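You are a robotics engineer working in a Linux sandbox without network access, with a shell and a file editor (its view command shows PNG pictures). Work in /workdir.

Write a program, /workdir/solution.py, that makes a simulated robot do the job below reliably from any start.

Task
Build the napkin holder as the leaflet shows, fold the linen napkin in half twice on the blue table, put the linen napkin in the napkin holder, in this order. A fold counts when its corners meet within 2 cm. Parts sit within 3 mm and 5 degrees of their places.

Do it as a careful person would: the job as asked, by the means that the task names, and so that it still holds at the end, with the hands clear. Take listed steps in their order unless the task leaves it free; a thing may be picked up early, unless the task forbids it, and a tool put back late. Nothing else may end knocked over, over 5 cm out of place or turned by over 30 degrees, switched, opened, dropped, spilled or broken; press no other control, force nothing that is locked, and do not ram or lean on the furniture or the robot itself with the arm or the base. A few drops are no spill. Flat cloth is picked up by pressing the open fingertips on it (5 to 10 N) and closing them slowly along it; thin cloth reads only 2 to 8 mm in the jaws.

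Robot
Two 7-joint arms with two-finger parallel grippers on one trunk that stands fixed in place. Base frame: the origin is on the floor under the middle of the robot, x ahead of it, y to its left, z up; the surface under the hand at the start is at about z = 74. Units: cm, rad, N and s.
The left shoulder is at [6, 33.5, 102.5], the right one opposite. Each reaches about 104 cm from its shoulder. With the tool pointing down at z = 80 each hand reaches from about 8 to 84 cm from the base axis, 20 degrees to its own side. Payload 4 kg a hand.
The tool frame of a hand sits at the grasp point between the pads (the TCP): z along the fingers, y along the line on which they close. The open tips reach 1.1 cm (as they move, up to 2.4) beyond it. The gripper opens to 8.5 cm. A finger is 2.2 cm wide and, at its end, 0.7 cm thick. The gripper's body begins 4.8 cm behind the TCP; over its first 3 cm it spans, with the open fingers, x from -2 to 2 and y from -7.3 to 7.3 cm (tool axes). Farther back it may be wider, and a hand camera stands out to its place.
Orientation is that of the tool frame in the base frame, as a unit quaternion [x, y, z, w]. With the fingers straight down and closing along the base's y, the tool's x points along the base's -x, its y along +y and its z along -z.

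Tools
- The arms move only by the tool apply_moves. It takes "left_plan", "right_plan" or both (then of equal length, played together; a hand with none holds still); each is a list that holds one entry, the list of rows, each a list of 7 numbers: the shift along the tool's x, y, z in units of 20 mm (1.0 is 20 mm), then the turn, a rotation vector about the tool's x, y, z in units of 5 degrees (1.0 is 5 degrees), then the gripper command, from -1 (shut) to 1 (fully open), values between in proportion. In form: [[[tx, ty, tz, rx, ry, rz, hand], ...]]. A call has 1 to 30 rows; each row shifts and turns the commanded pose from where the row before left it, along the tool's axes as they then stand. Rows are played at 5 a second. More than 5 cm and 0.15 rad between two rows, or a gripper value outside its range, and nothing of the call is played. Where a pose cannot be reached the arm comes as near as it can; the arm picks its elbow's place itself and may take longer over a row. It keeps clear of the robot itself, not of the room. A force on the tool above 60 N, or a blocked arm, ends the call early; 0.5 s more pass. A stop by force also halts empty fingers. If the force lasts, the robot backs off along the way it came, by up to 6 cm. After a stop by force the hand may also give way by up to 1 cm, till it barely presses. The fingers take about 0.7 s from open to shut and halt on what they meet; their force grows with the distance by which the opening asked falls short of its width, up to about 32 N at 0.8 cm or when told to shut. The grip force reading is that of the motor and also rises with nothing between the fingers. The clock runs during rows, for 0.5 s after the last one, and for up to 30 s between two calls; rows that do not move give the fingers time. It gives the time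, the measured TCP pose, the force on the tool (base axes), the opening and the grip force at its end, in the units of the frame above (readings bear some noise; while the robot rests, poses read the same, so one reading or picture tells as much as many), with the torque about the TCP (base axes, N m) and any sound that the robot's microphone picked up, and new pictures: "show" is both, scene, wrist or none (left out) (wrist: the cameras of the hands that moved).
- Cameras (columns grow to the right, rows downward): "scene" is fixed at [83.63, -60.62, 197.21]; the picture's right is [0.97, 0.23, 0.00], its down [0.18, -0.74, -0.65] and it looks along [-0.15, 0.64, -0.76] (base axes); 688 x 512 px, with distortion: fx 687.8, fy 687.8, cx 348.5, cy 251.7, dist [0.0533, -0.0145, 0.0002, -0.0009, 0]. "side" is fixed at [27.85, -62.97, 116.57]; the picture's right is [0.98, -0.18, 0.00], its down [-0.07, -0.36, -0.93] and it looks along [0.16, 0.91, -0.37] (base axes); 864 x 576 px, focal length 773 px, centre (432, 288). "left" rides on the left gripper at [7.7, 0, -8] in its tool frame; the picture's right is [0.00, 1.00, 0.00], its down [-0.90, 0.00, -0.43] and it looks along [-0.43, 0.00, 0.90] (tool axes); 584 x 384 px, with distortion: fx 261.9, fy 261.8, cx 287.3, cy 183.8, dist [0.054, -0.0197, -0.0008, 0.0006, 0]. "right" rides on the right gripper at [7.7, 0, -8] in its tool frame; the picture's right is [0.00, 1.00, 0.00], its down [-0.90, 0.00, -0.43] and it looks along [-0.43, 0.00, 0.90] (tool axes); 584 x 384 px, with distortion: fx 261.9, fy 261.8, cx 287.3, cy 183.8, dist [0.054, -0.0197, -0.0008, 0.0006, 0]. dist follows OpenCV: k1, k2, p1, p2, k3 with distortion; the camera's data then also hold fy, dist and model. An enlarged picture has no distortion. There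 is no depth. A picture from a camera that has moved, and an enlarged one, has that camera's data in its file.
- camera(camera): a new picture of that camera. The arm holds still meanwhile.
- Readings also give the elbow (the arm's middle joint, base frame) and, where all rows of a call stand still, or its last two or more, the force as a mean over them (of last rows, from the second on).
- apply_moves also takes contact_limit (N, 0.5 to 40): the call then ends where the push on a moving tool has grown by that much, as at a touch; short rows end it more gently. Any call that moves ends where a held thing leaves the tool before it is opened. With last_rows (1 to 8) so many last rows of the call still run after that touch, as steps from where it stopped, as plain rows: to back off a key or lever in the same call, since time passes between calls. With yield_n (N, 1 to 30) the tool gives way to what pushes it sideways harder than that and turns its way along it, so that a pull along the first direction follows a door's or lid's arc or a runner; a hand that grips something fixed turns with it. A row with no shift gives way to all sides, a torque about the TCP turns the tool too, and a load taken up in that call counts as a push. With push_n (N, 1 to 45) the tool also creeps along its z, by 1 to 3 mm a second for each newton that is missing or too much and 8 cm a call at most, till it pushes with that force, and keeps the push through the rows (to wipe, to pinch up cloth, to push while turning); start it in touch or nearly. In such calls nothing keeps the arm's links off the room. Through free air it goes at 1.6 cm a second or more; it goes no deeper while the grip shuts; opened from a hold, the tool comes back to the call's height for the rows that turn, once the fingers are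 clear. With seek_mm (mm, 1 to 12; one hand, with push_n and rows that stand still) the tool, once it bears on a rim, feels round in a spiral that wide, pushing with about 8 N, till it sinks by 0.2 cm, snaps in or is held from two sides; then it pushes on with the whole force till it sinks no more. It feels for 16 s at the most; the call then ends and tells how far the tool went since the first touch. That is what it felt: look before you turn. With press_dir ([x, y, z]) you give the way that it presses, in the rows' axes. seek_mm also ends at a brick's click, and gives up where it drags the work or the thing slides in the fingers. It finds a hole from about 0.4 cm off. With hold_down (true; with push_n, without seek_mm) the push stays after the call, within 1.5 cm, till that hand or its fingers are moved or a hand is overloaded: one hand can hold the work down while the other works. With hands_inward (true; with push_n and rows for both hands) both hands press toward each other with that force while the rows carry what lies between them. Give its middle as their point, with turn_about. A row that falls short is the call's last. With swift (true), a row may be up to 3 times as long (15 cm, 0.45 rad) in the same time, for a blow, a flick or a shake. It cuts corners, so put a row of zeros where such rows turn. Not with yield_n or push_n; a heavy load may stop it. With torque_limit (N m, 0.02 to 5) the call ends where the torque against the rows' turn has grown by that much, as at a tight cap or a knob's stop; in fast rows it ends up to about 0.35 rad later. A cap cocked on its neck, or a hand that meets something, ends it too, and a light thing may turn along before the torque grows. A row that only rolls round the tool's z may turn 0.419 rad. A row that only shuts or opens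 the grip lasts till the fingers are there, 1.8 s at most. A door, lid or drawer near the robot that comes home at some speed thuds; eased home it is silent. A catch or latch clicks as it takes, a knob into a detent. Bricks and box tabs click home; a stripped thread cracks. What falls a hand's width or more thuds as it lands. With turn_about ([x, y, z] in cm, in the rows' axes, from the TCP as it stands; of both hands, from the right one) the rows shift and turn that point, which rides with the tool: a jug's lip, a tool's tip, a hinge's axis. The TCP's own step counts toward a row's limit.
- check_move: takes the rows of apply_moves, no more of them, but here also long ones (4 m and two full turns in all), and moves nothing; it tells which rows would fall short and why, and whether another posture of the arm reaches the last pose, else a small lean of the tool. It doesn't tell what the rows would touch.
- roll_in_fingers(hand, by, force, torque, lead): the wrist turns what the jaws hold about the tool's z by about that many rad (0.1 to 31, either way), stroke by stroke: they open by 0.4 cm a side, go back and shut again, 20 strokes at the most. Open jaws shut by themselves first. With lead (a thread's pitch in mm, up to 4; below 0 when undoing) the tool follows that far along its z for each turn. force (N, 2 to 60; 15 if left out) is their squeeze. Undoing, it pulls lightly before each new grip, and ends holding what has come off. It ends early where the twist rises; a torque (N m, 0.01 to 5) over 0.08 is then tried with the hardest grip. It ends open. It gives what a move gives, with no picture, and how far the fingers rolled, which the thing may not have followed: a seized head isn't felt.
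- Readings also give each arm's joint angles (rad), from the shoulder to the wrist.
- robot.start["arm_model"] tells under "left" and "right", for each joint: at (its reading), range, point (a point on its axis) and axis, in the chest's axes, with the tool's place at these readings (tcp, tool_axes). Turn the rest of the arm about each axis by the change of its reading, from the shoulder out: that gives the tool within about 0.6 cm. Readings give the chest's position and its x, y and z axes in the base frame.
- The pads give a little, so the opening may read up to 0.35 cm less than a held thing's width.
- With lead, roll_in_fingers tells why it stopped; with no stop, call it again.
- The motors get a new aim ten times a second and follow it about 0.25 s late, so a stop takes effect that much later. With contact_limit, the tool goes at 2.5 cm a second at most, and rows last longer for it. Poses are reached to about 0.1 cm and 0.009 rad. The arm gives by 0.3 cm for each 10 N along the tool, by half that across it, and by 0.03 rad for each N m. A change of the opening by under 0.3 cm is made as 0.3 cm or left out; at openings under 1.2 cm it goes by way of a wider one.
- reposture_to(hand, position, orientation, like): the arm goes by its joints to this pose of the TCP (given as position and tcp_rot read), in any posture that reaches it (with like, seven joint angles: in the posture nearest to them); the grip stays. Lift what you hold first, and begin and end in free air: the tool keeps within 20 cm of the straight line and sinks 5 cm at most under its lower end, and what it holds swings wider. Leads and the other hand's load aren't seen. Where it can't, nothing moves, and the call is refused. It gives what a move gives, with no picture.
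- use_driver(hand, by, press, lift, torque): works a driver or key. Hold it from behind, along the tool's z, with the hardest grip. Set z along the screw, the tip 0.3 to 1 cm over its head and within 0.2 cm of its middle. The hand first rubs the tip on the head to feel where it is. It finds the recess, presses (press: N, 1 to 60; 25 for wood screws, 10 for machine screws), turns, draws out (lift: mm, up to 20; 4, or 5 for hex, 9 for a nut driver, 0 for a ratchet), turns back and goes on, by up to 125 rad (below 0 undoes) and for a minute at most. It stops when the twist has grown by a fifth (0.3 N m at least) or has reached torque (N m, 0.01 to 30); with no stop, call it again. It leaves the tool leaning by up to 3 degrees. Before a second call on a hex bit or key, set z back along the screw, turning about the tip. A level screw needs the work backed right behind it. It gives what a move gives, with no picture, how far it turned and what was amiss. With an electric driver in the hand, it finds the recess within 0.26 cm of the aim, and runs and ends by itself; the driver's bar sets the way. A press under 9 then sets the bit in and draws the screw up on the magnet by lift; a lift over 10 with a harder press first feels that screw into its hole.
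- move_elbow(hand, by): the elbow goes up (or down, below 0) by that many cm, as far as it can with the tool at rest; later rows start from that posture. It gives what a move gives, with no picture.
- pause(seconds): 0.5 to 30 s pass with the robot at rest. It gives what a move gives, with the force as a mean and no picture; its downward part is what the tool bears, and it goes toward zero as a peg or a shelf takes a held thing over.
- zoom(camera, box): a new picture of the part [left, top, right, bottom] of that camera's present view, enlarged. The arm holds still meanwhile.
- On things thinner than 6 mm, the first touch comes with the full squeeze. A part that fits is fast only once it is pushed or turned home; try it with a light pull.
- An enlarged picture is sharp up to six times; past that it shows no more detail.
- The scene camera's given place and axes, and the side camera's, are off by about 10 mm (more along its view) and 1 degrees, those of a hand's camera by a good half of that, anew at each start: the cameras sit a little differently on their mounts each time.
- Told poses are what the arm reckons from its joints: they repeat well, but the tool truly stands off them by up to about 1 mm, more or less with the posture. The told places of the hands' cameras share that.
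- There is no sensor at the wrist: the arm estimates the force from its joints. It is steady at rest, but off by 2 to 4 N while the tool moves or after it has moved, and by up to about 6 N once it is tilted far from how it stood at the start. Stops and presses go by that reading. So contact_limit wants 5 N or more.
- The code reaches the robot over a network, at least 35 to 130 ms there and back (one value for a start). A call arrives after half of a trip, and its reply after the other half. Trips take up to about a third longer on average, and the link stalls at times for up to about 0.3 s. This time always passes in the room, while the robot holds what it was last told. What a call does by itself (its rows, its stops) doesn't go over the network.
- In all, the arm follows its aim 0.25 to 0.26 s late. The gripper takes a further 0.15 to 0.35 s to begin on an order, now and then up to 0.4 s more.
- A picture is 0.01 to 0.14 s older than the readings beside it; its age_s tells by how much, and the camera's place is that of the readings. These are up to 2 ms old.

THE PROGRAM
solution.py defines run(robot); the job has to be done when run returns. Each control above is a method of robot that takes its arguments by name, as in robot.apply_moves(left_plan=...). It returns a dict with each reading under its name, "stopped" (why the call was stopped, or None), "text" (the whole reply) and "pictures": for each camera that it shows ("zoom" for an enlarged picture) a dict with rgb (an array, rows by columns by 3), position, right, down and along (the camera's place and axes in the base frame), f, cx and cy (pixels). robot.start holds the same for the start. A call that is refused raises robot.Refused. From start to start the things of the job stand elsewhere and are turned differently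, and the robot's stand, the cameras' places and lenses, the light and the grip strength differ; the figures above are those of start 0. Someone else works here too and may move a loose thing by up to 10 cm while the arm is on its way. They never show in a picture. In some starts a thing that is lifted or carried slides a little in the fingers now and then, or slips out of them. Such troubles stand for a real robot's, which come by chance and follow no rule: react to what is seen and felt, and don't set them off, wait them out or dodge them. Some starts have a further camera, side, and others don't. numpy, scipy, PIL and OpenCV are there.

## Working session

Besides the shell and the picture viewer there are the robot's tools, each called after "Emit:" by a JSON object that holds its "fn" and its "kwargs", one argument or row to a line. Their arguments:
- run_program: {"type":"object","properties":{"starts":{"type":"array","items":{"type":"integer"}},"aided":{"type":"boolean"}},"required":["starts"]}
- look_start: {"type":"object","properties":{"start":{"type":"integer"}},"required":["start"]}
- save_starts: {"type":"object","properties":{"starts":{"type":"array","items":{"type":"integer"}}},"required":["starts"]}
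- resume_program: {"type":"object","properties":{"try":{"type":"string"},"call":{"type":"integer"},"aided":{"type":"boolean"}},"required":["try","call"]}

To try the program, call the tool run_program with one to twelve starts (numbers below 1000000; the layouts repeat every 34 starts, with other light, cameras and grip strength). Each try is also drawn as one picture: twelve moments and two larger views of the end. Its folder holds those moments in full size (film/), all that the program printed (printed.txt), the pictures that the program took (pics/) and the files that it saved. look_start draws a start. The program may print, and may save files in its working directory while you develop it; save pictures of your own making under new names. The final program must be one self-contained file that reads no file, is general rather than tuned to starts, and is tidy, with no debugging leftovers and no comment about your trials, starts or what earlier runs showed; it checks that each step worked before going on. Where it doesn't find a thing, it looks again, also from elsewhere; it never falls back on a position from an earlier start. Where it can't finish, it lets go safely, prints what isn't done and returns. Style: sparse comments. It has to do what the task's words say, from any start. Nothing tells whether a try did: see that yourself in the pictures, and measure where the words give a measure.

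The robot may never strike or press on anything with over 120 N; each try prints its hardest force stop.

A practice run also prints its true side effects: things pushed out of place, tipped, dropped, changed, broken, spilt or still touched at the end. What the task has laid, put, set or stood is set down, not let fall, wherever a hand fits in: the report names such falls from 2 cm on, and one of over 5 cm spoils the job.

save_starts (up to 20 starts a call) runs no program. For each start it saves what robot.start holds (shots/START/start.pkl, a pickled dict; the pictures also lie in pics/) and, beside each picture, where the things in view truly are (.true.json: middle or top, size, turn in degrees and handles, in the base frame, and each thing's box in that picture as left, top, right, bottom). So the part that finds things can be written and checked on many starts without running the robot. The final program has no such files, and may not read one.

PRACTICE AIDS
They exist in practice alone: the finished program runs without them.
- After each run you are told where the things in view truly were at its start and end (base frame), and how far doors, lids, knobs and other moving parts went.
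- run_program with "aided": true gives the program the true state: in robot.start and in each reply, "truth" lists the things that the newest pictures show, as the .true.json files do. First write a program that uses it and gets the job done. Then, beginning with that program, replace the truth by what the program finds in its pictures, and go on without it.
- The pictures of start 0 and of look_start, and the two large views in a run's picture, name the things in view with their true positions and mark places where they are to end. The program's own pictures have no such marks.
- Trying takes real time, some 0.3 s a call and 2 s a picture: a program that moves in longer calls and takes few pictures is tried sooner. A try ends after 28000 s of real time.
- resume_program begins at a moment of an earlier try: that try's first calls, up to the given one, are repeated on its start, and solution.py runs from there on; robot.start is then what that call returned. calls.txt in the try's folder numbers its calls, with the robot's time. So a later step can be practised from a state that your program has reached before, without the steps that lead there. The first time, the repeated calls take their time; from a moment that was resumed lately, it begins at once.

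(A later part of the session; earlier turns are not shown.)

```bash
cd /workdir && cat src/vision.py src/parts.py
```

```text
TABLE = 74.0
BASE, SLAT, POST = np.array([27.8, 27.8, 1.8]), np.array([21.2, 1.2, 3.6]), np.array([2.0, 2.0, 4.8])
BASE_TOP, SOCKET, CHAMFER, LEAFLET = TABLE + 1.8, 12.2, 0.1, 42.5


class View:
    """One picture with its camera; fix is the camera's mounting error (shift, turn) in its own axes."""

    def __init__(self, pic, fix=None, opening=None):
        self.rgb = np.asarray(pic["rgb"])
        self.told = np.array(pic["position"], float), Rot.from_matrix(np.array([pic[k] for k in ("right", "down", "along")], float).T).as_matrix()
        self.K = np.array([[pic["f"], 0, pic["cx"] - 0.5], [0, pic.get("fy", pic["f"]), pic["cy"] - 0.5], [0, 0, 1]])
        self.lens = np.array(pic.get("dist", np.zeros(5)), float)
        self.mount(np.zeros(6) if fix is None else fix)
        img = cv2.GaussianBlur(self.rgb.astype(np.float32), (0, 0), 0.7)
        r, g, b = cv2.split(img)
        self.light = r + g + b
        self.shade = np.sqrt(self.light)
        self.tint = r - b
        self.warm = (r - b) / (r + b + 12)
        self.colour = np.sqrt(img)
        # Sun bleaches the blue top to white, so bright pixels must be truly warm to count as a thing.
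        self.thing = np.clip((self.warm - np.interp(self.light, (420, 660), (-0.08, 0.015))) / np.interp(self.light, (420, 700), (0.06, 0.02)), -1, 1).astype(np.float32)
        self.free = np.ones(r.shape, np.float32)
        if opening is not None:
            self.hide_hand(opening)

    def mount(self, fix):
        self.pos = self.told[0] + self.told[1] @ fix[:3]
        self.axes = self.told[1] @ Rot.from_rotvec(fix[3:]).as_matrix()

    def pixels(self, X):
        z = np.maximum(X[..., 2], 1e-3)
        x, y = np.clip(X[..., 0] / z, -1.5, 1.5), np.clip(X[..., 1] / z, -1.5, 1.5)
        k1, k2, p1, p2, k3 = self.lens
        s = x * x + y * y
        radial = 1 + s * (k1 + s * (k2 + s * k3))
        u = x * radial + 2 * p1 * x * y + p2 * (s + 2 * x * x)
        v = y * radial + p1 * (s + 2 * y * y) + 2 * p2 * x * y
        return np.stack([u * self.K[0, 0] + self.K[0, 2], v * self.K[1, 1] + self.K[1, 2]], -1)

    def project(self, P):
        return self.pixels((np.asarray(P, float) - self.pos) @ self.axes)

    def rays(self, uv):
        n = cv2.undistortPoints(np.asarray(uv, float).reshape(-1, 1, 2), self.K, self.lens).reshape(-1, 2)
        return np.c_[n, np.ones(len(n))] @ self.axes.T

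    def ground(self, uv, z):
        d = self.rays(uv)
        return self.pos + d * ((z - self.pos[2]) / np.minimum(d[:, 2], -1e-3))[:, None]

    def hide_hand(self, opening):
        """Masks the fingers and their links, which the hand's own camera always sees."""
        to_camera = np.array([[0, 1, 0], [-0.903, 0, -0.43], [-0.43, 0, 0.903]])
        y, tip = opening / 2, tip_reach(opening)
        for side in (1, -1):
            for box in ([(1.3, y - 0.25, tip + 0.3), (1.3, y + 1.0, tip + 0.3), (1.4, y - 0.3, tip - 4), (1.4, y + 1.5, tip - 4)],
                        [(1.7, y - 0.1, tip - 3.4), (1.7, y + 2.0, tip - 3.2), (2.2, y + 3.6, tip - 4.6), (2.2, 8.0, -7.0), (2.2, 0.3, -7.5)]):
                pts = np.array([(s * a, side * b, c) for a, b, c in box for s in (1, -1)])
                uv = self.project(self.told[0] + (pts - [7.7, 0, -8]) @ to_camera.T @ self.told[1].T)
                cv2.fillConvexPoly(self.free, cv2.convexHull(uv.astype(np.int32)), 0)
        self.free = cv2.erode(self.free, np.ones((13, 13), np.uint8))

    def covers(self, box, uv, margin=3):
        hull = cv2.convexHull(self.project(box.corners()).astype(np.float32))
        return np.array([cv2.pointPolygonTest(hull, (float(u), float(v)), True) > -margin for u, v in uv])

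    def sample(self, image, uv, outside=0.0):
        uv = np.asarray(uv, np.float32)
        grid = uv if uv.ndim == 3 else uv.reshape(-1, 1, 2)
        out = cv2.remap(image, grid[..., 0], grid[..., 1], cv2.INTER_LINEAR, borderValue=outside)
        return out.reshape(uv.shape[:-1] + image.shape[2:])


class Grid:
    """A level map of the table: rows run along x, columns along y."""

    def __init__(self, lo, hi, cell):
        self.lo, self.cell = np.array(lo, float), cell
        self.xy = np.stack(np.meshgrid(np.arange(lo[0], hi[0], cell), np.arange(lo[1], hi[1], cell), indexing="ij"), -1)

    def seen(self, view, image, z):
        """The image laid on the plane z, and where the view covers it."""
        uv = view.project(np.dstack([self.xy, np.full(self.xy.shape[:2], z)]))
        return view.sample(image, uv), view.sample(view.free, uv) > 0.99

    def index(self, xy):
        return (np.asarray(xy, float)[..., :2] - self.lo) / self.cell

    def value(self, image, xy, outside=0.0):
        ij = np.moveaxis(self.index(xy), -1, 0)
        return ndimage.map_coordinates(image.astype(np.float32), ij.reshape(2, -1), order=1, cval=outside).reshape(ij.shape[1:])

    def fill(self, polygon, grow=0.0):
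        mask = np.zeros(self.xy.shape[:2], np.uint8)
        cv2.fillPoly(mask, [np.round(self.index(polygon)[:, ::-1] * 16).astype(np.int32)], 1, shift=4)
        return self.grown(mask > 0, grow) if grow else mask > 0

    def depth(self, mask):
        return cv2.distanceTransform(mask.astype(np.uint8), cv2.DIST_L2, 5) * self.cell

    def grown(self, mask, by):
        return self.depth(~mask) <= by if by > 0 else self.depth(mask) > -by


class Box:
    def __init__(self, size, centre, axes):
        self.size, self.centre, self.axes = size, np.asarray(centre, float), axes

    yaw = property(lambda self: angle_of(self.axes[:, 0]))

    def points(self, local):
        return self.centre + np.asarray(local, float) @ self.axes.T

    def shifted(self, x):
        """The box after a level move (x, y, yaw)."""
        return Box(self.size, self.centre + at(x, 0), turn(UP, x[2]) @ self.axes)

    def corners(self):
        return self.points(np.array(list(np.ndindex(2, 2, 2))) * self.size - self.size / 2)

    def footprint(self):
        return cv2.convexHull(self.corners()[:, :2].astype(np.float32))[:, 0]

    def gap(self, P):
        outside = np.abs((np.asarray(P, float) - self.centre) @ self.axes) - self.size / 2
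        return np.linalg.norm(np.maximum(outside, 0), axis=-1) + np.minimum(outside.max(-1), 0)

    def outline(self, view):
        """Points on the outline as the view sees it, with the edge's direction and the way inward."""
        eye, half, e, out = (view.pos - self.centre) @ self.axes, self.size / 2, np.eye(3), []
        for k, i, j in ((0, 1, 2), (1, 2, 0), (2, 0, 1)):
            for a, b in ((1, 1), (1, -1), (-1, 1), (-1, -1)):
                if (a * eye[i] > half[i]) != (b * eye[j] > half[j]):
                    edge = a * half[i] * e[i] + b * half[j] * e[j]
                    out += [(edge + t * e[k], e[k], -edge) for t in np.linspace(0.25 - half[k], half[k] - 0.25, 5 + int(half[k]))]
        return np.array(out)


HOLES = [(a * SOCKET, b * SOCKET) for a in (1, -1) for b in (1, -1)]
GROOVES = [(0, SOCKET), (0, -SOCKET), (-SOCKET, 0)]


def top_marks(sockets):
    """Points on the rims of the base and of these sockets, in the base's frame, whose +x is the open side."""
    out = []
    for c in [(0, 0)] + sockets:
        size = (2.02, 2.02) if all(c) else (21.23, 1.25) if c[1] else (1.25, 21.23) if c[0] else BASE[:2]
        for n in np.array([(1, 0), (-1, 0), (0, 1), (0, -1)]):
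            across, along = np.abs(n) @ size, np.abs(perp(n)) @ size
            out += [(at(c + n * across / 2 + perp(n) * t, BASE[2] / 2 - CHAMFER), at(perp(n), 0), at(n if any(c) else -n, 0))
                    for t in np.linspace(0.35 - along / 2, along / 2 - 0.35, 5 + int(along / 2))]
    return np.array(out)


class Edges:
    """For marks on a box, the nearest places in a picture where the image rises in the marks' direction."""

    def __init__(self, view, box, marks, image, span, least, hidden_by=()):
        P, along, inward = box.points(marks[:, 0]), marks[:, 1] @ box.axes.T, marks[:, 2] @ box.axes.T
        uv = view.project(P)
        t = view.project(P + 0.05 * along) - uv
        n = np.stack([-t[:, 1], t[:, 0]], 1) / (np.linalg.norm(t, axis=1, keepdims=True) + 1e-9)
        n *= np.sign(np.sum(n * (view.project(P + 0.05 * inward) - uv), 1))[:, None]
        s = np.arange(-span - 1, span + 1.01, 0.5)
        line = uv[:, None] + s[None, :, None] * n[:, None]
        profile = view.sample(image, line)
        rise = profile[:, 4:] - profile[:, :-4]
        if rise.ndim == 3:
            rise = np.linalg.norm(rise, axis=2)
        k = np.clip(np.argmax(rise * (1 - 0.3 * (s[2:-2] / span) ** 2), 1), 1, rise.shape[1] - 2)
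        a, b, c = (rise[np.arange(len(k)), k + d] for d in (-1, 0, 1))
        offset = s[2:-2][k] + 0.25 * np.clip((a - c) / np.minimum(a - 2 * b + c, -1e-6), -2, 2)
        visible = view.sample(view.free, line[:, [0, -1]]).min(1) > 0.99
        for other in hidden_by:
            visible &= ~view.covers(other, uv)
        ok = visible & (b > least)
        self.view, self.count = view, int(visible.sum())
        self.local, self.uv, self.n = marks[ok, 0], (uv + offset[:, None] * n)[ok], n[ok]

    def errors(self, box):
        return np.sum((self.view.project(box.points(self.local)) - self.uv) * self.n, 1)


def fit(model, prior, find, spans):
    """Fits model(x), a box, to the edges that find(box, span) gives; returns it and the share of edges that agree."""
    x = np.zeros(len(prior))
    for span in spans:
        edges = find(model(x), span)

        def errors(x):
            box = model(x)
            return np.concatenate([e.errors(box) for e in edges] + [x / prior])
        x = optimize.least_squares(errors, x, loss="cauchy", f_scale=max(span / 4, 0.6), x_scale=prior, max_nfev=12).x
    agree = np.sum(np.abs(errors(x)[:-len(x)]) < 1.5)
    return model(x), agree / max(sum(e.count for e in edges), 12)


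def outline_edges(views, box, span, hidden_by=()):
    return [Edges(v, box, box.outline(v), v.tint, span, 5, hidden_by) for v in views]


def base_edges(views, base, span, sockets, hidden_by=()):
    if span > 5:
        return outline_edges(views, base, span, hidden_by)
    return [Edges(v, base, top_marks(sockets), v.shade, span, 1.2, hidden_by) for v in views]


def match(grid, image, length, width, margin, angles):
    """For each cell, how well a rectangle there covers the image and leaves its margin free, and at which angle."""
    n = math.ceil((math.hypot(length, width) / 2 + margin + 0.5) / grid.cell)
    xy = np.stack(np.mgrid[-n:n + 1, -n:n + 1], -1) * grid.cell
    scores = []
    for a in angles:
        out = np.maximum(np.abs(xy @ heading(a)) - length / 2, np.abs(xy @ perp(heading(a))) - width / 2)
        inside, ring = np.clip(-out / grid.cell, 0, 1), (out > 0.4) & (out < 0.4 + margin)
        scores.append(cv2.filter2D(image, -1, inside / inside.sum() - 0.6 * ring / ring.sum(), borderType=cv2.BORDER_CONSTANT))
    return np.max(scores, 0), np.asarray(angles)[np.argmax(scores, 0)]


def spot_base(views):
    """The base as a wooden square with blue around it, or None."""
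    grid = Grid((15, -30), (95, 70), 0.4)
    layers = [grid.seen(v, np.clip((v.warm - 0.1) / 0.15, -1, 1), BASE_TOP) for v in views]
    wood = sum(m * ok for m, ok in layers) / np.maximum(sum(ok for _, ok in layers), 1).astype(np.float32)
    score, angle = match(grid, wood, BASE[0], BASE[1], 1.5, np.radians(np.arange(0, 90, 3)))
    k = np.unravel_index(np.argmax(score), score.shape)
    return Box(BASE, at(grid.xy[k], TABLE + BASE[2] / 2), turn(UP, angle[k])) if score[k] > 0.8 else None


def face_open_side(views, base):
    """Turns the base's frame so that +x is the side without a groove."""
    def contrast(box):
        t = np.linspace(-9, 9, 19)
        groove, board = (box.points(np.c_[np.full(19, x), t, np.full(19, 0.8)]) for x in (SOCKET, SOCKET - 2))
        seen = [v.sample(v.free, v.project(groove)) > 0.99 for v in views]
        steps = np.concatenate([(v.sample(v.shade, v.project(board)) - v.sample(v.shade, v.project(groove)))[ok] for v, ok in zip(views, seen)])
        return np.median(np.abs(steps)) if len(steps) else np.inf
    return min((base.shifted((0, 0, k * math.pi / 2)) for k in range(4)), key=contrast)


def calibrate(groups, base):
    """Fits the base together with the mounting error of each group's camera."""
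    prior = np.array([3, 3, 0.3] + [0.7, 0.7, 0.7, 0.02, 0.02, 0.02] * len(groups))
    views = sum(groups, [])

    def model(x, start):
        for k, group in enumerate(groups):
            for v in group:
                v.mount(fixes[k] + x[3 + 6 * k:9 + 6 * k])
        model.x = x
        return start.shifted(x)
    fixes = np.zeros((len(groups), 6))
    base, _ = fit(lambda x: model(x, base), prior, lambda b, span: outline_edges(views, b, span), (18, 10, 6))
    fixes = fixes + model.x[3:].reshape(-1, 6)
    base = face_open_side(views, base)
    base, share = fit(lambda x: model(x, base), prior, lambda b, span: base_edges(views, b, span, HOLES + GROOVES), (4, 2, 2))
    return base, fixes + model.x[3:].reshape(-1, 6), share


def occupied(grid, views, heights):
    """From -1 to 1: whether something other than the blue top fills these heights over each cell in every view."""
    layers = [grid.seen(v, v.thing, TABLE + z) for v in views for z in heights]
    lowest = np.sort([np.where(ok, m, 1) for m, ok in layers], 0)[:len(heights)].mean(0)
    return np.where(sum(ok for _, ok in layers) > len(heights), lowest, -1).astype(np.float32)


def settle(views, box, spans=(6, 3, 2), hidden_by=()):
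    return fit(box.shifted, np.array([1.5, 1.5, 0.5]), lambda b, span: outline_edges(views, b, span, hidden_by), spans)


def spot_parts(grid, views, allowed, size, axes):
    """Boxes of this size and attitude that rest on the table, the best seen first."""
    extent, found = np.abs(axes) @ size, []
    filled = occupied(grid, views, np.linspace(0.3, extent[2] - 0.4, 3))
    score, angle = match(grid, filled, extent[0], extent[1], 0.8, np.arange(0, math.pi, 0.1 if extent[0] < 10 else 0.04))
    score[~allowed] = 0
    for _ in range(14):
        k = np.unravel_index(np.argmax(score), score.shape)
        if score[k] < 0.8:
            break
        box = Box(size, at(grid.xy[k], TABLE + extent[2] / 2), turn(UP, angle[k]) @ axes)
        box, share = settle(views, box)
        if share > 0.55 and share + score[k] > 1.8:
            found.append((share + score[k], box))
        score[grid.fill(box.footprint(), 1.2 + extent[1] / 2)] = 0
    return [box for _, box in sorted(found, key=lambda f: -f[0])]


class Room:
    """The table top, and the leaflet that leans back at its far side."""

    def __init__(self, views):
        self.grid = grid = Grid((14, -22), (96, 112), 0.3)
        blue = np.any([(m < -0.5) & ok for m, ok in (grid.seen(v, v.thing, TABLE) for v in views)], 0)
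        blue = largest(grid.grown(grid.grown(blue, -0.7), 0.7))
        self.near = float(np.percentile(grid.xy[np.argmax(blue, 0), 0, 0][blue.any(0)], 20))
        self.right = float(np.percentile(grid.xy[0, np.argmax(blue, 1), 1][blue.any(1)], 20))
        self.foot, self.back = self.find_leaflet(views, blue)
        level = np.dstack([grid.xy, np.full(blue.shape, TABLE)])
        self.top = np.all((grid.xy > (self.near, self.right)) & (grid.xy < (self.near + 64, 100)), -1) & (self.leaflet_gap(level) > 0.3)

    def find_leaflet(self, views, blue):
        """The middle of the leaflet's foot, a bright edge of known length, and the way that it leans."""
        grid = self.grid
        layers = [grid.seen(v, v.colour[..., 0].copy(), TABLE) for v in views]
        red = np.ma.median(np.ma.array([m for m, _ in layers], mask=[~ok for _, ok in layers]), 0)
        paper = np.clip((red - np.ma.median(red[blue])) / 6, 0, 1).filled(0.3).astype(np.float32)
        xy = np.stack(np.mgrid[-50:51, -90:91], -1) * grid.cell
        angles, scores = np.arange(-0.4, 0.4, 0.02), []
        for a in angles:
            deep, wide = xy @ heading(a), np.abs(xy @ perp(heading(a))) - LEAFLET / 2
            zones = [(0, 1.5, wide < 0, 1), (0, 7, wide < 0, 1), (-1.5, 0, wide < 0, -1), (0, 2, (wide > 0) & (wide < 3), -0.4)]
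            masks = [((deep > lo) & (deep < hi) & side, weight) for lo, hi, side, weight in zones]
            scores.append(cv2.filter2D(paper, -1, sum(m * w / m.sum() for m, w in masks)))
        likely = (np.abs(grid.xy[..., 0] - self.near - 44) < 14) & (np.abs(grid.xy[..., 1] - 45) < 25)
        k, i, j = np.unravel_index(np.argmax(np.array(scores) - 9 * ~likely), (len(angles), *blue.shape))
        return grid.xy[i, j], heading(angles[k])

    def leaflet_gap(self, P):
        d = np.asarray(P, float) - at(self.foot, TABLE)
        return np.max([d @ at(-0.81 * self.back, 0.59), np.abs(d[..., :2] @ perp(self.back)) - LEAFLET / 2, d[..., 2] - 27], 0)


def largest(mask):
    blobs, n = ndimage.label(mask)
    return blobs == 1 + np.argmax(np.bincount(blobs.ravel())[1:]) if n else mask
```

```bash
cd /workdir && cat src/build.py src/cloth.py; sed -n '/^def run/,$p' exp_047.py; cat t10.py mock.py
```

```text
def hand_points(p, R, width, dense=False):
    """Points on the fingers, the gripper's body, the camera and the wrist."""
    y, tip = width / 2, tip_reach(width)
    half = [(x, y + dy, tip - dz) for x in (-1.1, 0, 1.1) for dy, dz in ((0, 0), (0.7, 0), (0.9, 1.5), (1.2, 3.2))]
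    half += [(x, b, z) for x in (-2, 2) for b, z in ((y + 3.6, tip - 5), (7.3, -5.5), (7.3, -7.8))]
    half += [(10.5, 3, -7), (10.5, 3, -12), (5, 3, -6.5)] + [(x, b, z) for x, b in ((6, 0), (4, 4), (0, 6), (-4, 4), (-6, 0)) for z in (-14, -22)]
    if dense:
        half += [(x, b, z) for x in (-2, 2) for b in (1, 2.5, 4, 5.5) for z in (-4, -5.5, -7, -8.5)]
        half += [(x, b, z) for x, b in ((-4, 0), (-3.5, 2), (-2.5, 4)) for z in np.arange(-18, -9, 1.5)]
    return p + np.array(half + [(x, -b, z) for x, b, z in half]) @ R.T


class Builder:
    """Puts the slats and posts into the base with the left hand."""

    def __init__(self, rig):
        self.rig, self.arm = rig, rig.left
        self.base = self.room = self.held = self.origin = None
        self.loose, self.filled = [], []

    def free_sockets(self, size):
        return [s for s in (GROOVES if size is SLAT else HOLES) if s not in self.filled]

    def seat(self, socket):
        size, sunk = (POST, 1.2) if all(socket) else (SLAT, 0.9)
        centre = self.base.points(at(socket, (BASE[2] + size[2]) / 2 - sunk))
        return Box(size, centre, self.base.axes @ turn(UP, 0 if socket[1] else math.pi / 2))

    def seated(self):
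        return [self.seat(s) for s in self.filled]

    def view_from(self, arm, p, yaw, tilt=(0, 0)):
        rise = [(at(arm.p, 92), None)] if arm.p[2] < 90 else []
        arm.width = 8.5 if arm.p[2] >= 90 else arm.width
        arm.via(rise + [(p, down(yaw, tilt))])
        return arm.look()

    def circle(self, arm, centre, yaws):
        """Views of the base from different sides, heights and leans."""
        plan = zip(yaws, (96, 101, 95, 99), (6, -6, 7, -7), (0.0, -0.25, 0.1, -0.15))
        return [self.view_from(arm, at(centre + perp(heading(yaw)) * side - heading(yaw) * lean * 20, z), yaw, heading(yaw) * lean) for yaw, z, side, lean in plan]

    def survey(self):
        stations = [((50, 26, 102), -4.7), ((56, 45, 104), -3.1), ((48, 72, 102), -1.5), ((42, 58, 102), -0.1), ((44, 38, 102), -0.7)]
        if dist(self.arm.p, stations[0][0]) > dist(self.arm.p, stations[-2][0]):
            stations.reverse()
        return [self.view_from(self.arm, p, yaw) for p, yaw in stations]

    def get_bearings(self):
        left, right = self.rig.left, self.rig.right
        first = [right.look()]
        for p, yaw in (((40, 10, 108), -0.1), ((50, -2, 108), -4.4), (None, None)):
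            self.base = spot_base(first)
            if self.base or p is None:
                break
            first.append(self.view_from(right, p, yaw))
        if not self.base:
            raise Trouble("the holder's base was not found")
        centre = self.base.centre[:2]
        theirs = first + self.circle(right, centre, (-0.2, -1.4, -2.5, -3.4))
        right.go((26, -34, 108), down(-2.5))
        survey = self.survey()
        ours = self.circle(left, centre, (-4.7, -3.6, -2.4, -1.4))
        self.base, fixes, share = calibrate([ours + survey, theirs], spot_base(ours[-2:] + theirs[-2:]) or self.base)
        dbg('cal', self, share, fixes)
        if share < 0.6:
            raise Trouble("the cameras could not be checked against the base")
        left.fix, right.fix = fixes
        self.room = Room(survey + ours + theirs)
        self.find_parts(survey)

    def find_parts(self, views):
        grid = self.room.grid
        allowed = self.room.top & ~grid.fill(self.base.footprint(), 0.3)
        self.loose = []
        for size in (SLAT, POST):
            if self.free_sockets(size):
                for box in spot_parts(grid, views, allowed, size, np.eye(3))[:len(self.free_sockets(size))]:
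                    self.loose.append(box)
                    allowed &= ~grid.fill(box.footprint(), 0.8)
        dbg('parts', self)

    def find_base(self, views):
        rough = spot_base(views)
        if rough:
            rough = rough.shifted((0, 0, wrap(rough.yaw - self.base.yaw, math.pi / 2) - (rough.yaw - self.base.yaw)))
            self.base = rough
            return self.refit_base(views, (10, 5, 3, 2))
        return False

    def refit_base(self, views, spans=(5, 3, 2)):
        hidden = self.seated() + ([self.held_box()] if self.held else [])
        sockets = self.free_sockets(SLAT) + self.free_sockets(POST)
        base, share = fit(self.base.shifted, np.array([1, 1, 0.05]), lambda b, span: base_edges(views, b, span, sockets, hidden), spans)
        dbg('base', self, base, share)
        if share > 0.6:
            self.base = base
        return share > 0.6

    def held_box(self, held=None):
        held, p, R = held or self.held, self.arm.p, self.arm.R
        return Box(held.size, p + R @ held.centre, R @ held.axes)

    @staticmethod
    def tool_for(held, box):
        R = box.axes @ held.axes.T
        return box.centre - R @ held.centre, R

    def cost(self, held, box, width, others):
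        """How awkward it is to hold the box there with this grasp; infinite where it cannot be done."""
        p, R = self.tool_for(held, box)
        stretch, room = self.arm.stretch(p + 4 * UP, R), self.arm.wrist_room(p, R)
        points = hand_points(p, R, width)
        gap = min([self.room.leaflet_gap(points).min() - 1] + [o.gap(points).min() for o in others])
        if stretch > 0.5 or room < 0.4 or gap < -0.35:
            return math.inf
        return max(0, stretch + 2) * 0.4 + 4 * max(0, 0.5 - gap) + 2 * max(0, 0.8 - room)

    def goals(self, held):
        """The seats that this grasp can fill, with their cost."""
        out, turns = [], 2 if held.size is SLAT else 4
        for socket in self.free_sockets(held.size):
            for k in range(turns):
                goal = self.seat(socket).shifted((0, 0, 2 * math.pi * k / turns))
                out.append((self.cost(held, Box(goal.size, goal.centre + UP * 0.8, goal.axes), goal.size[1] + 0.8, self.seated()), socket, goal))
        return [g for g in out if g[0] < math.inf]

    def plan(self, parts):
        """The part and the grasp that are easiest to take and to put in."""
        options = []
        for part in parts:
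            slat = part.size is SLAT
            others = [o for o in self.loose if o is not part] + self.seated() + [self.base]
            for shift in (2.0, 3.5, 5.0, 6.5) if slat else (0.0,):
                for lean in (0, 0.15, -0.15, 0.3, -0.3, 0.45, -0.45):
                    R = down(math.pi, (lean, 0))
                    p = np.array([shift, 0, part.size[2] / 2 - 1.55]) - R[:, 2] * tip_reach(part.size[1])
                    held = Box(part.size, -R.T @ p, R.T)
                    goals = self.goals(held)
                    for k in range(0, 4, 2 if slat else 1):
                        box = part.shifted((0, 0, k * math.pi / 2))
                        take = self.cost(held, box, part.size[1] + 1.6, others) + 3 * abs(lean) + 0.1 * shift
                        roll = self.arm.unwound(*self.tool_for(held, box))
                        for put, socket, goal in goals:
                            swing = abs(self.arm.unwound(*self.tool_for(held, goal)) - roll)
                            options.append((take + put + 0.1 * swing, part, box, held))
        best = min(options, key=lambda o: o[0], default=(math.inf,))
        return best[1:] if best[0] < math.inf else None

    def travel(self, p, R):
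        """Goes over everything on the table, and turns only well away from the leaflet."""
        arm, z = self.arm, max(p[2], 86)
        limit = self.room.foot[0] - (14 if self.held and self.held.size is SLAT else 4)
        start, end = (np.array([min(q[0], limit), q[1], z]) for q in (arm.p, p))
        return arm.via([(at(arm.p, max(arm.p[2], z)), None), (start, None), (end, R), (at(p, z), R), (p, R)], level=True)

    def arrive(self, p, R):
        for _ in range(3):
            self.arm.go(p, R, step=2.5)
            if dist(self.arm.p, p) < 0.07 and np.linalg.norm(rotvec(self.arm.R.T @ R)) < 0.008:
                break

    def take(self, part, box, held):
        arm, width = self.arm, part.size[1]
        others = [o for o in self.loose if o is not part]
        p, R = self.tool_for(held, box)
        arm.width = width + 3
        self.travel(p + UP * 6.5, R)
        for _ in range(2):
            found, share = settle([arm.look()], box, (12, 6, 3, 2), others)
            dbg('part', self, found, share)
            if share < 0.6:
                return False
            shift, box = dist(found.centre, box.centre), found
            p, R = self.tool_for(held, box)
            if shift < 0.6:
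                break
            arm.go(p + UP * 6.5, R)
        arm.go(p + UP * 2.2, R, width=width + 1.6)
        if arm.go(p, R, step=0.6, contact_limit=8):
            arm.go(p + UP * 8)
            return False
        arm.grip(0)
        self.loose.remove(part)
        if abs(arm.opening - width) > 0.3:
            arm.grip(width + 1.6)
            arm.go(p + UP * 8)
            return False
        R = arm.R
        self.held = Box(part.size, R.T @ (box.centre - arm.p), R.T @ box.axes)
        self.origin = box
        arm.go(arm.p + UP * 7.5, step=2.5)
        dbg('lifted', self)
        return True

    def holding(self):
        if self.held and abs(self.arm.opening - self.held.size[1]) > 0.35:
            self.held = None
        return self.held is not None

    def put_in(self):
        arm = self.arm
        for _ in range(3):
            goals = self.goals(self.held) if self.holding() else []
            if not goals:
                return False
            roll = arm.unwound(arm.p, arm.R)
            _, socket, goal = min(goals, key=lambda g: g[0] + 0.1 * abs(arm.unwound(*self.tool_for(self.held, g[2])) - roll))
            p, R = self.tool_for(self.held, goal)
            aside = at(unit(self.base.centre[:2] - goal.centre[:2]) * 4 + unit(R[:2, 0]) * 3, 0) if goal.size is SLAT else 0
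            self.travel(p + UP * 7 + aside, R)
            if not self.holding():
                return False
            yaw = goal.yaw - self.base.yaw
            if self.refit_base([arm.look()]):
                goal = self.seat(socket)
                return self.insert(socket, goal.shifted((0, 0, self.base.yaw + yaw - goal.yaw)))
            arm.go(at(self.base.centre * 0.6 + arm.p * 0.4, 102))
            self.find_base([arm.look()])
        return False

    def insert(self, socket, goal):
        arm = self.arm
        p, R = self.tool_for(self.held, goal)
        sunk = BASE_TOP - goal.centre[2] + goal.size[2] / 2
        arm.go(p + UP * 7, R)
        self.arrive(p + UP * 3.2, R)
        dbg('hover', self, goal)
        if not self.holding():
            return False
        arm.via([(p + UP * (sunk + 0.3), R)] + [(p + UP * z, R) for z in np.arange(sunk + 0.1, -0.2, -0.21)], step=0.45, contact_limit=12)
        dbg('seek', self, goal)
        if arm.p[2] - p[2] > sunk - 0.35 and self.holding():
            arm.push(10, seek_mm=3.5)
            dbg('seek', self, goal)
        if arm.p[2] - p[2] > sunk - 0.3 or not self.holding():
            arm.go(p + UP * 7, step=2)
            return False
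        return self.press_home(socket, self.held_box(), goal)

    def press_home(self, socket, part, goal):
        """Lets go, and presses with the shut fingertips, whose height then tells whether the part is home."""
        arm, R = self.arm, self.arm.R
        arm.go(arm.p + UP * 0.1, width=goal.size[1] + 0.9)
        self.held = None
        lowest = R[:, 2] * tip_reach(0) + R[:, 0] * np.clip(-R[2, 0] * 8, -0.9, 0.9)
        p = at(part.centre, goal.centre[2] + goal.size[2] / 2) - lowest
        arm.via([(arm.p + UP * 3.2, None), (p + UP * 2.2, R)])
        arm.go(p + UP * 1.4, R, width=0)
        arm.go(p - UP * 0.9, R, step=0.3, contact_limit=7)
        arm.push(20)
        proud = arm.p[2] - p[2]
        dbg('press', self, goal, proud)
        arm.go(arm.p + UP * 5)
        if abs(proud) < 0.3:
            self.filled.append(socket)
        return abs(proud) < 0.3

    def set_down(self, box):
        arm = self.arm
        p, R = self.tool_for(self.held, box)
        self.travel(p + UP * 7.5, R)
        arm.go(p + UP * 3, R)
        arm.go(p - UP * 0.6, R, step=0.4, contact_limit=9)
        arm.grip(box.size[1] + 1.6, rows=3)
        self.held = None
        arm.go(arm.p + UP * 7)
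        self.loose.append(box)

    def slide_base(self, offset, moves):
        """Pushes on the base's left side with the open fingertips, this far from its middle, through these level moves."""
        arm, base = self.arm, self.base
        skew = wrap(base.yaw, QUARTER)
        R, out = down(skew - QUARTER), at(heading(skew + QUARTER), 0)
        p = at(base.centre[:2] + heading(skew) * offset, TABLE + 0.6 + tip_reach(8.5)) + out * (BASE[1] / 2 + 1.2)
        held = Box(BASE, R.T @ (base.centre - p), R.T @ base.axes)
        arm.width = 8.5
        self.travel(p + out * 2.3 + UP * 8, R)
        arm.go(p + out * 2.3, R, step=2)
        arm.via([(p, R)] + [self.tool_for(held, base.shifted(move)) for move in moves], step=0.8, spin=0.04)
        dbg('pushed', self, offset, moves[-1], arm.force)
        arm.via([(arm.p + (0, 1.5, z), None) for z in (0, 12)])
        for yaw in (-1.6, -2.6, -0.9):
            if self.find_base([self.view_from(arm, at(base.centre[:2] + moves[-1][:2], 102), yaw)]):
                return
        raise Trouble("the holder was not found again")

    def make_room(self):
        """Sets the holder square at the table's right edge, so that the right hand can work beside it."""
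        for _ in range(3):
            skew, corners = wrap(self.base.yaw, QUARTER), self.base.footprint()
            room = corners[:, 1].min() - self.room.right - 0.8
            shift = min(corners[:, 1].max() - 17, room)
            if abs(skew) > 0.17 and room > -2:
                lever = heading(skew) * math.copysign(9.4, skew)
                self.slide_base(math.copysign(7.5, skew), [at(spun(lever, a) - lever, a) for a in -skew * np.linspace(0.2, 1, 5)])
            elif shift > 1.5:
                self.slide_base(0, [np.array([0, -shift, -skew * min(1, shift / 4)])])
            else:
                return

    def build(self):
        self.get_bearings()
        for _ in range(20):
            size = SLAT if self.free_sockets(SLAT) else POST
            if not self.free_sockets(size):
                return
            plan = self.plan([b for b in self.loose if b.size is size])
            if not (plan and self.take(*plan) and self.put_in()):
                dbg('failed', self)
                self.misses = getattr(self, 'misses', 0) + 1
                if self.holding():
                    self.set_down(self.origin)
                else:
                    self.find_parts(self.survey())
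                if self.misses > 2: break
        raise Trouble("the holder is not complete")


SIDE, OVERHANG = 35.5, 3.4
X, Y = np.eye(2)


def tip_of(arm):
    return arm.p + arm.R[:, 2] * tip_reach(arm.opening)


def tip_pose(arm, tip, yaw, lean=(0.0, 0.0), way=None):
    """The pose with the shut fingertips at tip, leaning as given and then this way as far as the reach requires."""
    tip = np.asarray(tip, float)
    way = heading(arm.bearing(tip)) if way is None else way
    for a in np.arange(0, 1.3, 0.02):
        R = down(yaw, np.asarray(lean) + way * a)
        p = tip - R[:, 2] * tip_reach(0)
        if arm.stretch(p, R) < -1 and arm.bend(p, R) < 1.9:
            break
    return p, R


def within(arm, p, R):
    """The pose, drawn back towards the shoulder as far as the reach requires."""
    return p - at(heading(arm.bearing(p - 31 * R[:, 2])), 0) * 1.1 * max(arm.stretch(p, R) + 0.7, 0), R


def raised(arm, z):
    return within(arm, at(arm.p, max(arm.p[2], z)), arm.R)


def apart(one, other):
    """Roughly the gap between two hands in these poses."""
    balls = np.array([(0, 0, 0, 2.5), (0, 4, -6, 3.3), (0, -4, -6, 3.3), (7.7, 0, -9, 4), (0, 0, -14, 5.5), (0, 0, -22, 6), (0, 0, -31, 6.5), (0, 0, -40, 6.5)])
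    a, b = (p + balls[:, :3] @ R.T for p, R in (one, other))
    return (np.linalg.norm(a[:, None] - b, axis=2) - balls[:, 3] - balls[:, 3:]).min()


def pinch_pose(arm, spot, yaw, width, least=0.0):
    """Open fingertips on the spot; the hand leans about the line on which they close, so that both touch."""
    outward = heading(yaw) @ heading(arm.bearing(spot))
    way = heading(yaw) * np.sign(outward) if abs(outward) > 0.4 or least else heading(arm.bearing(spot))
    R = tip_pose(arm, spot, yaw, way * least, way)[1]
    low_edge = at(R[:2, 0] * np.clip(-R[2, 0] * 8, -1, 1), -1.1 * abs(R[2, 0]) - (width / 2 + 0.5) * abs(R[2, 1]))
    return spot - low_edge - R[:, 2] * tip_reach(width), R


def jaw_pose(lower, R, width):
    """The pose with the pad of the lower fingertip at this point."""
    return lower + R[:, 1] * np.sign(R[2, 1]) * width / 2 - R[:, 2] * tip_reach(width), R


def overhead(arm, centre, height, yaw=-QUARTER):
    """The pose from which the hand's camera has this point of the table in the middle of its free field."""
    for a in np.arange(0, 0.8, 0.02):
        R = down(yaw, heading(arm.bearing(centre)) * a)
        ray = R @ [-0.25, 0, 0.99]
        p = at(centre, TABLE) + ray * height / ray[2] - R @ [7.7, 0, -8]
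        if arm.stretch(p, R) < -1:
            break
    return p, R


def yellow(view):
    return np.clip((view.warm - np.interp(view.light, (480, 700), (0.14, 0.03))) / 0.05, -1, 1).astype(np.float32)


class Outline:
    """The napkin's outline on a level plane, anticlockwise in steps of STEP."""
    STEP = 0.2

    def __init__(self, grid, mask, known):
        contours, _ = cv2.findContours(mask.astype(np.uint8), cv2.RETR_EXTERNAL, cv2.CHAIN_APPROX_NONE)
        line = max(contours, key=cv2.contourArea)[:, 0, ::-1] * grid.cell + grid.lo
        line = ndimage.gaussian_filter1d(line, 1.0, axis=0, mode="wrap")
        area = cv2.contourArea(line.astype(np.float32), True)
        line = np.vstack([line, line[:1]])[::1 if area > 0 else -1]
        run = np.r_[0, np.cumsum(np.linalg.norm(np.diff(line, axis=0), axis=1))]
        self.points = np.stack([np.interp(np.arange(0, run[-1], self.STEP), run, c) for c in line.T], 1)
        self.area, self.centre = abs(area), grid.xy[mask].mean(0)
        self.seen = grid.value(grid.grown(~known, 0.45), self.points, 1) < 0.5

    def along(self, k, by):
        return self.points[(k + np.round(np.asarray(by) / self.STEP).astype(int)) % len(self.points)]

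    def inward(self, k):
        return perp(unit(self.along(k, 1.2) - self.along(k, -1.2)))

    def straight(self, k, sense, slack=0.35):
        """How far the outline runs straight from point k, and in which direction."""
        for length in np.arange(2.0, 40, 0.4):
            line = self.along(k, sense * np.arange(0.8, length + 0.5, self.STEP))
            way = unit(line[-1] - line[0])
            if np.abs((line - line[0]) @ perp(way)).max() > slack or not self.seen[(k + sense * int(length / self.STEP)) % len(self.seen)]:
                break
        return length, unit(self.along(k, sense * min(length, 8)) - self.along(k, sense * 0.8))

    def corners(self):
        """Convex corners as (score, index); a square one that stands out between straight hems scores most."""
        ahead, behind = (np.roll(self.points, -s * 12, 0) - self.points for s in (1, -1))
        bend = wrap(np.arctan2(*ahead.T[::-1]) - np.arctan2(*-behind.T[::-1]))
        found = []
        for k in np.flatnonzero((bend == ndimage.maximum_filter1d(bend, 21, mode="wrap")) & (bend > 0.7) & self.seen):
            (a, one), (b, other) = self.straight(k, 1), self.straight(k, -1)
            found.append((min(a, b, 7) + 0.3 * min(max(a, b), 12) - 6 * abs(one @ other) + 0.4 * dist(self.points[k], self.centre), k))
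        return sorted(found, reverse=True)

    def farthest(self, way):
        return int(np.argmax(self.points @ way))

    def hem(self, through, way, half=2.0):
        """Where the outline crosses the line through a point, going this way."""
        d = self.points - through
        along = (d @ way)[(np.abs(d @ perp(way)) < half) & (d @ way > 0)]
        return through + way * np.median(along[along > along.max() - 2.5])

    def frame(self, way):
        """The middle, the axis nearest to this way and the two extents of the enclosing rectangle."""
        centre, _, degrees = cv2.minAreaRect(self.points.astype(np.float32))
        axis = spun(way, wrap(math.radians(degrees) - angle_of(way), QUARTER))
        return np.array(centre), axis, np.ptp(self.points @ axis), np.ptp(self.points @ perp(axis))
def run(robot):
    global LIMIT,V
    rig=Rig(robot); V=ticket('047'); log('variant',V,time.ctime())
    try:
        b=Builder(rig); b.build(); b.make_room()
        f=Folder(rig,b.room,b.base,b.seated()); log('lane',round(f.lane,1),round(f.near,1),time.ctime())
        LIMIT=rig.last['t']+330
        f.work()
    except Exception: log(traceback.format_exc())
    log('DONE',time.ctime())
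exec(open('mock.py').read())
for k in range(0,34):
    rig,b=setup(k)
    base=b.base; skew=wrap(base.yaw,QUARTER); base=base.shifted((0,0,-skew)); c=base.footprint(); sh=min(c[:,1].max()-17,c[:,1].min()-b.room.right-0.8); b.base=base.shifted((0,-max(sh,0),0))
    f=Folder(rig,b.room,b.base,b.seated()); worst={}
    play=rig.play
    def spy(paths,**kw):
        name=[x.name for x in traceback.extract_stack() if x.name in ('draw_to_edge','take_end','fold_twice','lay_in','slip_out')]
        for a,ps in paths.items():
            for p,R,w in ps:
                key=name[0][:4]+(name[-1][:4] if len(name)>1 else '')+a.name[0] if name else 'x'; worst[key]=round(min(worst.get(key,99),f.clearance((p,R),w)),1)
        return play(paths,**kw)
    rig.play=spy; y=f.lane+0.5
    for a in f.hands: a.go(*tip_pose(a,(f.near+15,35 if a is f.left else 0,95),-2))
    f.see=lambda *a,**k: rect(f,(f.near+(L-3.4)/2+0.3,y+9),L-3.4,18.3)
    L=35.5; f.fold_twice(rect(f,(f.near+19.5,y+9),36.2,18.3))
    L=17.75; f.lay_in(rect(f,(f.near+23,y+9),18.4,18.3))
    print(k,round(f.near,1),round(f.lane,1),b.base.centre[:2].round(1),{k:float(v) for k,v in worst.items() if v<1.5})
import sys,pickle,os
os.makedirs('/tmp/mock',exist_ok=True); src=open('solution.py').read(); rooms=pickle.load(open('rooms.pkl','rb')); os.chdir('/tmp/mock')
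exec(src)
class Fake:
    def __init__(s):
        s.start={'t':0,'text':'','stopped':None}
        for n,p in (('left',[41,45,109]),('right',[37,0,107])):
            s.start.update({n+'_position':p,n+'_tcp_rot':Rot.from_matrix(down(-2)).as_quat(),n+'_ft_force':[0,0,0],n+'_gripper_width':8.5,n+'_grip_force':0,n+'_joint angles':[0]*7})
        s.s=dict(s.start); s.least=0.3
    def apply_moves(s,**kw):
        for n in ('left','right'):
            if n+'_plan' in kw:
                rows=kw[n+'_plan'][0]; assert 1<=len(rows)<=30
                p=np.array(s.s[n+'_position'],float); R=Rot.from_quat(s.s[n+'_tcp_rot']).as_matrix()
                for r in rows:
                    r=np.array(r); assert np.linalg.norm(r[:3])*2<=5.001 and np.linalg.norm(r[3:6])*math.radians(5)<=0.1501,r
                    p=p+R@r[:3]*2; R=R@Rot.from_rotvec(r[3:6]*math.radians(5)).as_matrix()
                s.s.update({n+'_position':p,n+'_tcp_rot':Rot.from_matrix(R).as_quat(),n+'_gripper_width':max((r[6]+1)*4.25,s.least)})
                a=Arm(None,n); s.s[n+'_joint angles']=[0]*6+[(a.unwound(p,R)-a.bearing(p)+math.pi)*a.roll_sign]
        s.s['t']+=len(rows)*0.2+0.6
        if 'right_position' in s.s:
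            g=apart(*[(np.array(s.s[n+'_position'],float),Rot.from_quat(s.s[n+'_tcp_rot']).as_matrix()) for n in ('left','right')])
            if g<1: print('apart',round(g,1),[x.name+':'+str(x.lineno) for x in traceback.extract_stack()[-7:-4]])
        return dict(s.s)
    def pause(s,seconds): return dict(s.s)
def setup(k):
    d,(rd,T)=list(rooms.items())[k]
    room=Room.__new__(Room); room.__dict__.update(rd); room.grid=Grid((14, -22), (96, 112), 0.3)
    rig=Rig(Fake()); b=Builder(rig); b.room=room; b.base=Box(BASE,T['centre'],turn(UP,math.radians(T['yaw']))); b.filled=GROOVES+HOLES
    return rig,b
def rect(f,c,l,w):
    return Outline(f.grid,f.grid.fill(np.array(c)+np.array([(-l,-w),(l,-w),(l,w),(-l,w)])/2),f.table|True)
Arm.look=lambda s:None
```

Emit:
{"fn": "resume_program", "kwargs": {
  "try": "047_start0",
  "call": 219,
  "aided": true
}}

```text
start 0: the program crashed; ended at 466 s after 19 calls; force stops 0; side effects: linen napkin is still touched; picture: runs/052_start0/film.png
truly, at the start (base frame, cm): napkin holder middle [56.6, 6.3, 74.9], turned -6.0 degrees; corner post middle [38.2, 51.1, 76.4], turned 84.0 degrees; corner post middle [47.1, 35.6, 76.4], turned -125.0 degrees; corner post middle [53.5, 60.1, 76.4], turned 125.0 degrees; corner post middle [42.2, 47.5, 76.4], turned -111.0 degrees; side slat middle [56.8, 28.4, 75.8], turned -163.0 degrees; side slat middle [47.7, 41.4, 75.8], turned 179.0 degrees; side slat middle [65.4, 47.4, 75.8], turned -89.0 degrees; linen napkin middle [57.0, 71.2, 76.2], its own corners [[57.9, 68.5, 74.6], [64.5, 63.5, 74.9], [65.4, 71.6, 77.6], [42.3, 77.5, 74.2]], 24% lying open; blue table top [68.5, 49.0, 74.0], turned 180.0 degrees; napkin holder top [56.6, 6.3, 75.8],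 turned -6.0 degrees
truly, at the end (base frame, cm): napkin holder middle [56.2, 6.6, 74.9], turned -7.0 degrees; corner post middle [42.6, -4.0, 77.0], turned 83.0 degrees; corner post middle [69.9, 17.1, 77.0], turned -97.0 degrees; corner post middle [66.8, -7.1, 77.0], turned 83.0 degrees; corner post middle [45.6, 20.2, 77.0], turned -97.0 degrees; side slat middle [68.3, 5.0, 76.7], turned -97.0 degrees; side slat middle [57.7, 18.6, 76.7], turned 173.0 degrees; side slat middle [44.1, 8.1, 76.7], turned -97.0 degrees; linen napkin middle [50.7, 34.4, 75.2], its own corners [[46.2, 41.6, 84.2], [46.0, 40.5, 83.3], [65.3, 41.3, 74.1], [65.9, 41.5, 74.1]], 35% lying open; blue table top [68.5, 49.0, 74.0], turned 180.0 degrees; napkin holder top [56.2, 6.6, 75.8], turned -7.0 degrees; leaflet middle [82.6, 46.7, 87.3], turned -85.0 degrees
Traceback (most recent call last):
  File "solution.py", line 1533, in run
    f.fold_twice(o); o=f.see(34,0); f.lay_in(o)
    ~~~~~~~~~~~~^^^
  File "solution.py", line 1431, in fold_twice
    self.carry([self.turned(at(corner + (far - n * 0.4 - corner) * t, TABLE + h), angle_of(n), share, (1.2 - 0.25 * t, 0.3)) for t, h, share in path], 2.0)
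    ~~~~~~~~~~^^^^^^^^^^^^^^^^^^^^^^^^^^^^^^^^^^^^^^^^^^^^^^^^^^^^^^^^^^^^^^^^^^^^^^^^^^^^^^^^^^^^^^^^^^^^^^^^^^^^^^^^^^^^^^^^^^^^^^^^^^^^^^^^^^^^^^^^^^^^^
  File "solution.py", line 1114, in carry
    raise Mishap("the napkin was not carried as planned")
<run_path>.Mishap: the napkin was not carried as planned
```

```bash
cd /workdir && cat runs/052_start0/log.txt; tail -5 runs/052_start0/calls.txt | cut -c1-300; ls runs/052_start0 runs/052_start0/film; ls runs/051_start0; cat runs/051_start0/log.txt | cut -c1-330
```

```text
[424s c2 v0] seen area 0.512 M [53.79 33.94] a -0.01 size 36.32 18.60 hidden 0 F1 near [0.5 0.2 0. ] far [0.5 0.3 0. ] z [74.1 74.1 74.1 74.1]
[435s c6 v0] pinched r [38.48 27.62 74.12] lean 0.00 F 7.5 w 0.27
[447s c13 v1] seen area 0.430 M [50.27 33.62] a -0.07 size 31.31 18.35 hidden 89 F1 near [-1.2  0.   1.2] far [0.6 0.2 0. ] z [72.3 71.1 74.1 74.1]
[447s c13 v1] corner [30.44 42.85] [65.8  41.49]
[462s c18 v2] took w 0.21 0.08 tips [31.37 40.74 75.18] [33.15 27.48 74.1 ] K [[31.3,42.4,75.7],[31.9,41.0,75.2],[65.3,41.3,74.1],[65.8,41.5,74.1]] top 75.8
   STOP stopped in row 18 (right hand): the held thing left the tool; the commanded pose is now the measured one
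234 456.8 s apply_moves
235 459.0 s apply_moves
236 461.6 s apply_moves
237 461.8 s camera
238 465.9 s apply_moves
runs/052_start0:
calls.txt
film
film.png
log.txt
pics
printed.txt
solution.py
v000.png
v001.png
v002.png
views.pkl

runs/052_start0/film:
00_423s.png
01_423s.png
02_423s.png
03_447s.png
04_447s.png
05_447s.png
06_447s.png
07_447s.png
08_447s.png
09_466s.png
10_466s.png
11_466s.png
calls.txt
film
film.png
log.txt
pics
printed.txt
solution.py
v000.png
v001.png
v002.png
v003.png
v004.png
v005.png
v006.png
v007.png
v008.png
v009.png
views.pkl
[424s c2 v0] seen area 0.512 M [53.8  33.94] a -0.01 size 36.33 18.60 hidden 0 F1 near [0.5 0.2 0. ] far [0.5 0.3 0. ] z [74.1 74.1 74.1 74.1]
[435s c6 v0] pinched r [38.5  27.62 74.12] lean 0.00 F 7.4 w 0.21
[447s c13 v1] seen area 0.427 M [50.31 33.5 ] a -0.06 size 31.25 18.43 hidden 86 F1 near [-1.1 -0.4  0.9] far [0.4 0.3 0. ] z [72.1 71.2 74.1 74.1]
[447s c13 v1] dragged w 8.53 0.21 tips [ 48.59  38.47 100.94] [33.16 27.52 74.1 ] j7 -1.67 1.83 K [[31.0,42.4,72.1],[32.1,42.8,71.2],[65.4,41.2,74.1],[65.8,41.5,74.1]] top 75.4
K0 [30.49 43.05] K1 [65.76 41.48]
[459s c17 v2] raised w 6.51 0.21 tips [31.32 39.97 78.29] [33.17 27.54 74.1 ] j7 0.49 1.83 K [[30.5,42.2,76.2],[30.6,42.4,75.7],[65.4,41.2,74.1],[65.8,41.5,74.1]] top 76.2
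[462s c19 v3] shut w 0.21 0.21 tips [31.3  40.85 75.19] [33.17 27.54 74.1 ] j7 0.54 1.83 K [[31.1,42.4,75.7],[31.0,42.5,75.7],[65.4,41.2,74.1],[65.8,41.5,74.1]] top 75.8
[np.float64(-2.163416057848409), np.float64(-15.375221992703949)]
[470s c22 v4] placed w 0.21 0.21 tips [63.99 39.17 75.11] [62.27 26.07 75.66] j7 -2.42 -0.33 K [[64.1,40.6,76.0],[64.7,40.6,76.1],[65.6,41.3,74.1],[66.1,41.6,74.1]] top 77.7
[479s c26 v5] seen area 0.260 M [56.86 33.45] a -0.06 size 18.54 18.60 hidden 0 F2 max 1.1 x [ 0.1 -0.4 -0.1  0.4] y [-0.5  0.4 -0.1  0.2] z [74.3 74.8 74.1 74.1] top 76.8
[479s c26 v5] F2 w 8.53 1.99 tips [56.45 33.67 99.05] [51.36  1.52 97.55] j7 -1.71 0.32 K [[65.8,40.9,74.3],[65.3,41.8,74.8],[65.6,41.3,74.1],[66.1,41.6,74.1]] top 76.8
[489s c30 v5] pinched r [52.97 28.25 74.56] lean 0.30 F 8.2 w 0.63 l [54.04 40.75 74.25] lean 0.00 F 7.5 w 0.76
[489s c31 v6] plowed w 0.76 0.63 tips [54.04 40.75 74.25] [52.97 28.25 74.56] j7 -1.63 0.72 K [[66.2,40.9,74.3],[65.6,41.9,74.8],[65.9,41.4,74.1],[66.4,41.6,74.1]] top 77.3
[492s c33 v7] hung w 0.4 0.4 tips [59.05 40.39 93.61] [58.16 27.71 92.92] j7 -1.51 0.73 K [[59.3,41.6,80.3],[59.7,43.3,82.2],[57.5,42.2,80.4],[58.0,42.5,80.3]] top 96.8
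[498s c35 v8] in w 0.4 0.4 tips [60.93 12.37 77.37] [59.35 -0.15 77.37] j7 -1.90 1.14 K [[48.7,15.1,75.9],[50.9,16.7,75.9],[48.7,15.7,76.4],[48.8,16.0,76.1]] top 80.4
[506s c39 v9] end w 8.53 3.99 tips [56.14  6.99 96.98] [ 25.93 -33.97 105.59] j7 -2.22 0.69 K [[48.7,15.1,75.9],[50.9,16.7,75.9],[48.6,15.6,76.4],[48.7,16.0,76.0]] top 78.1
F2 max 2.7 x [-0.5  1.7 -0.6 -0.5] y [-0.8  0.8 -0.2  0.2] z [75.9 75.9 76.4 76. ] top 78.1
```

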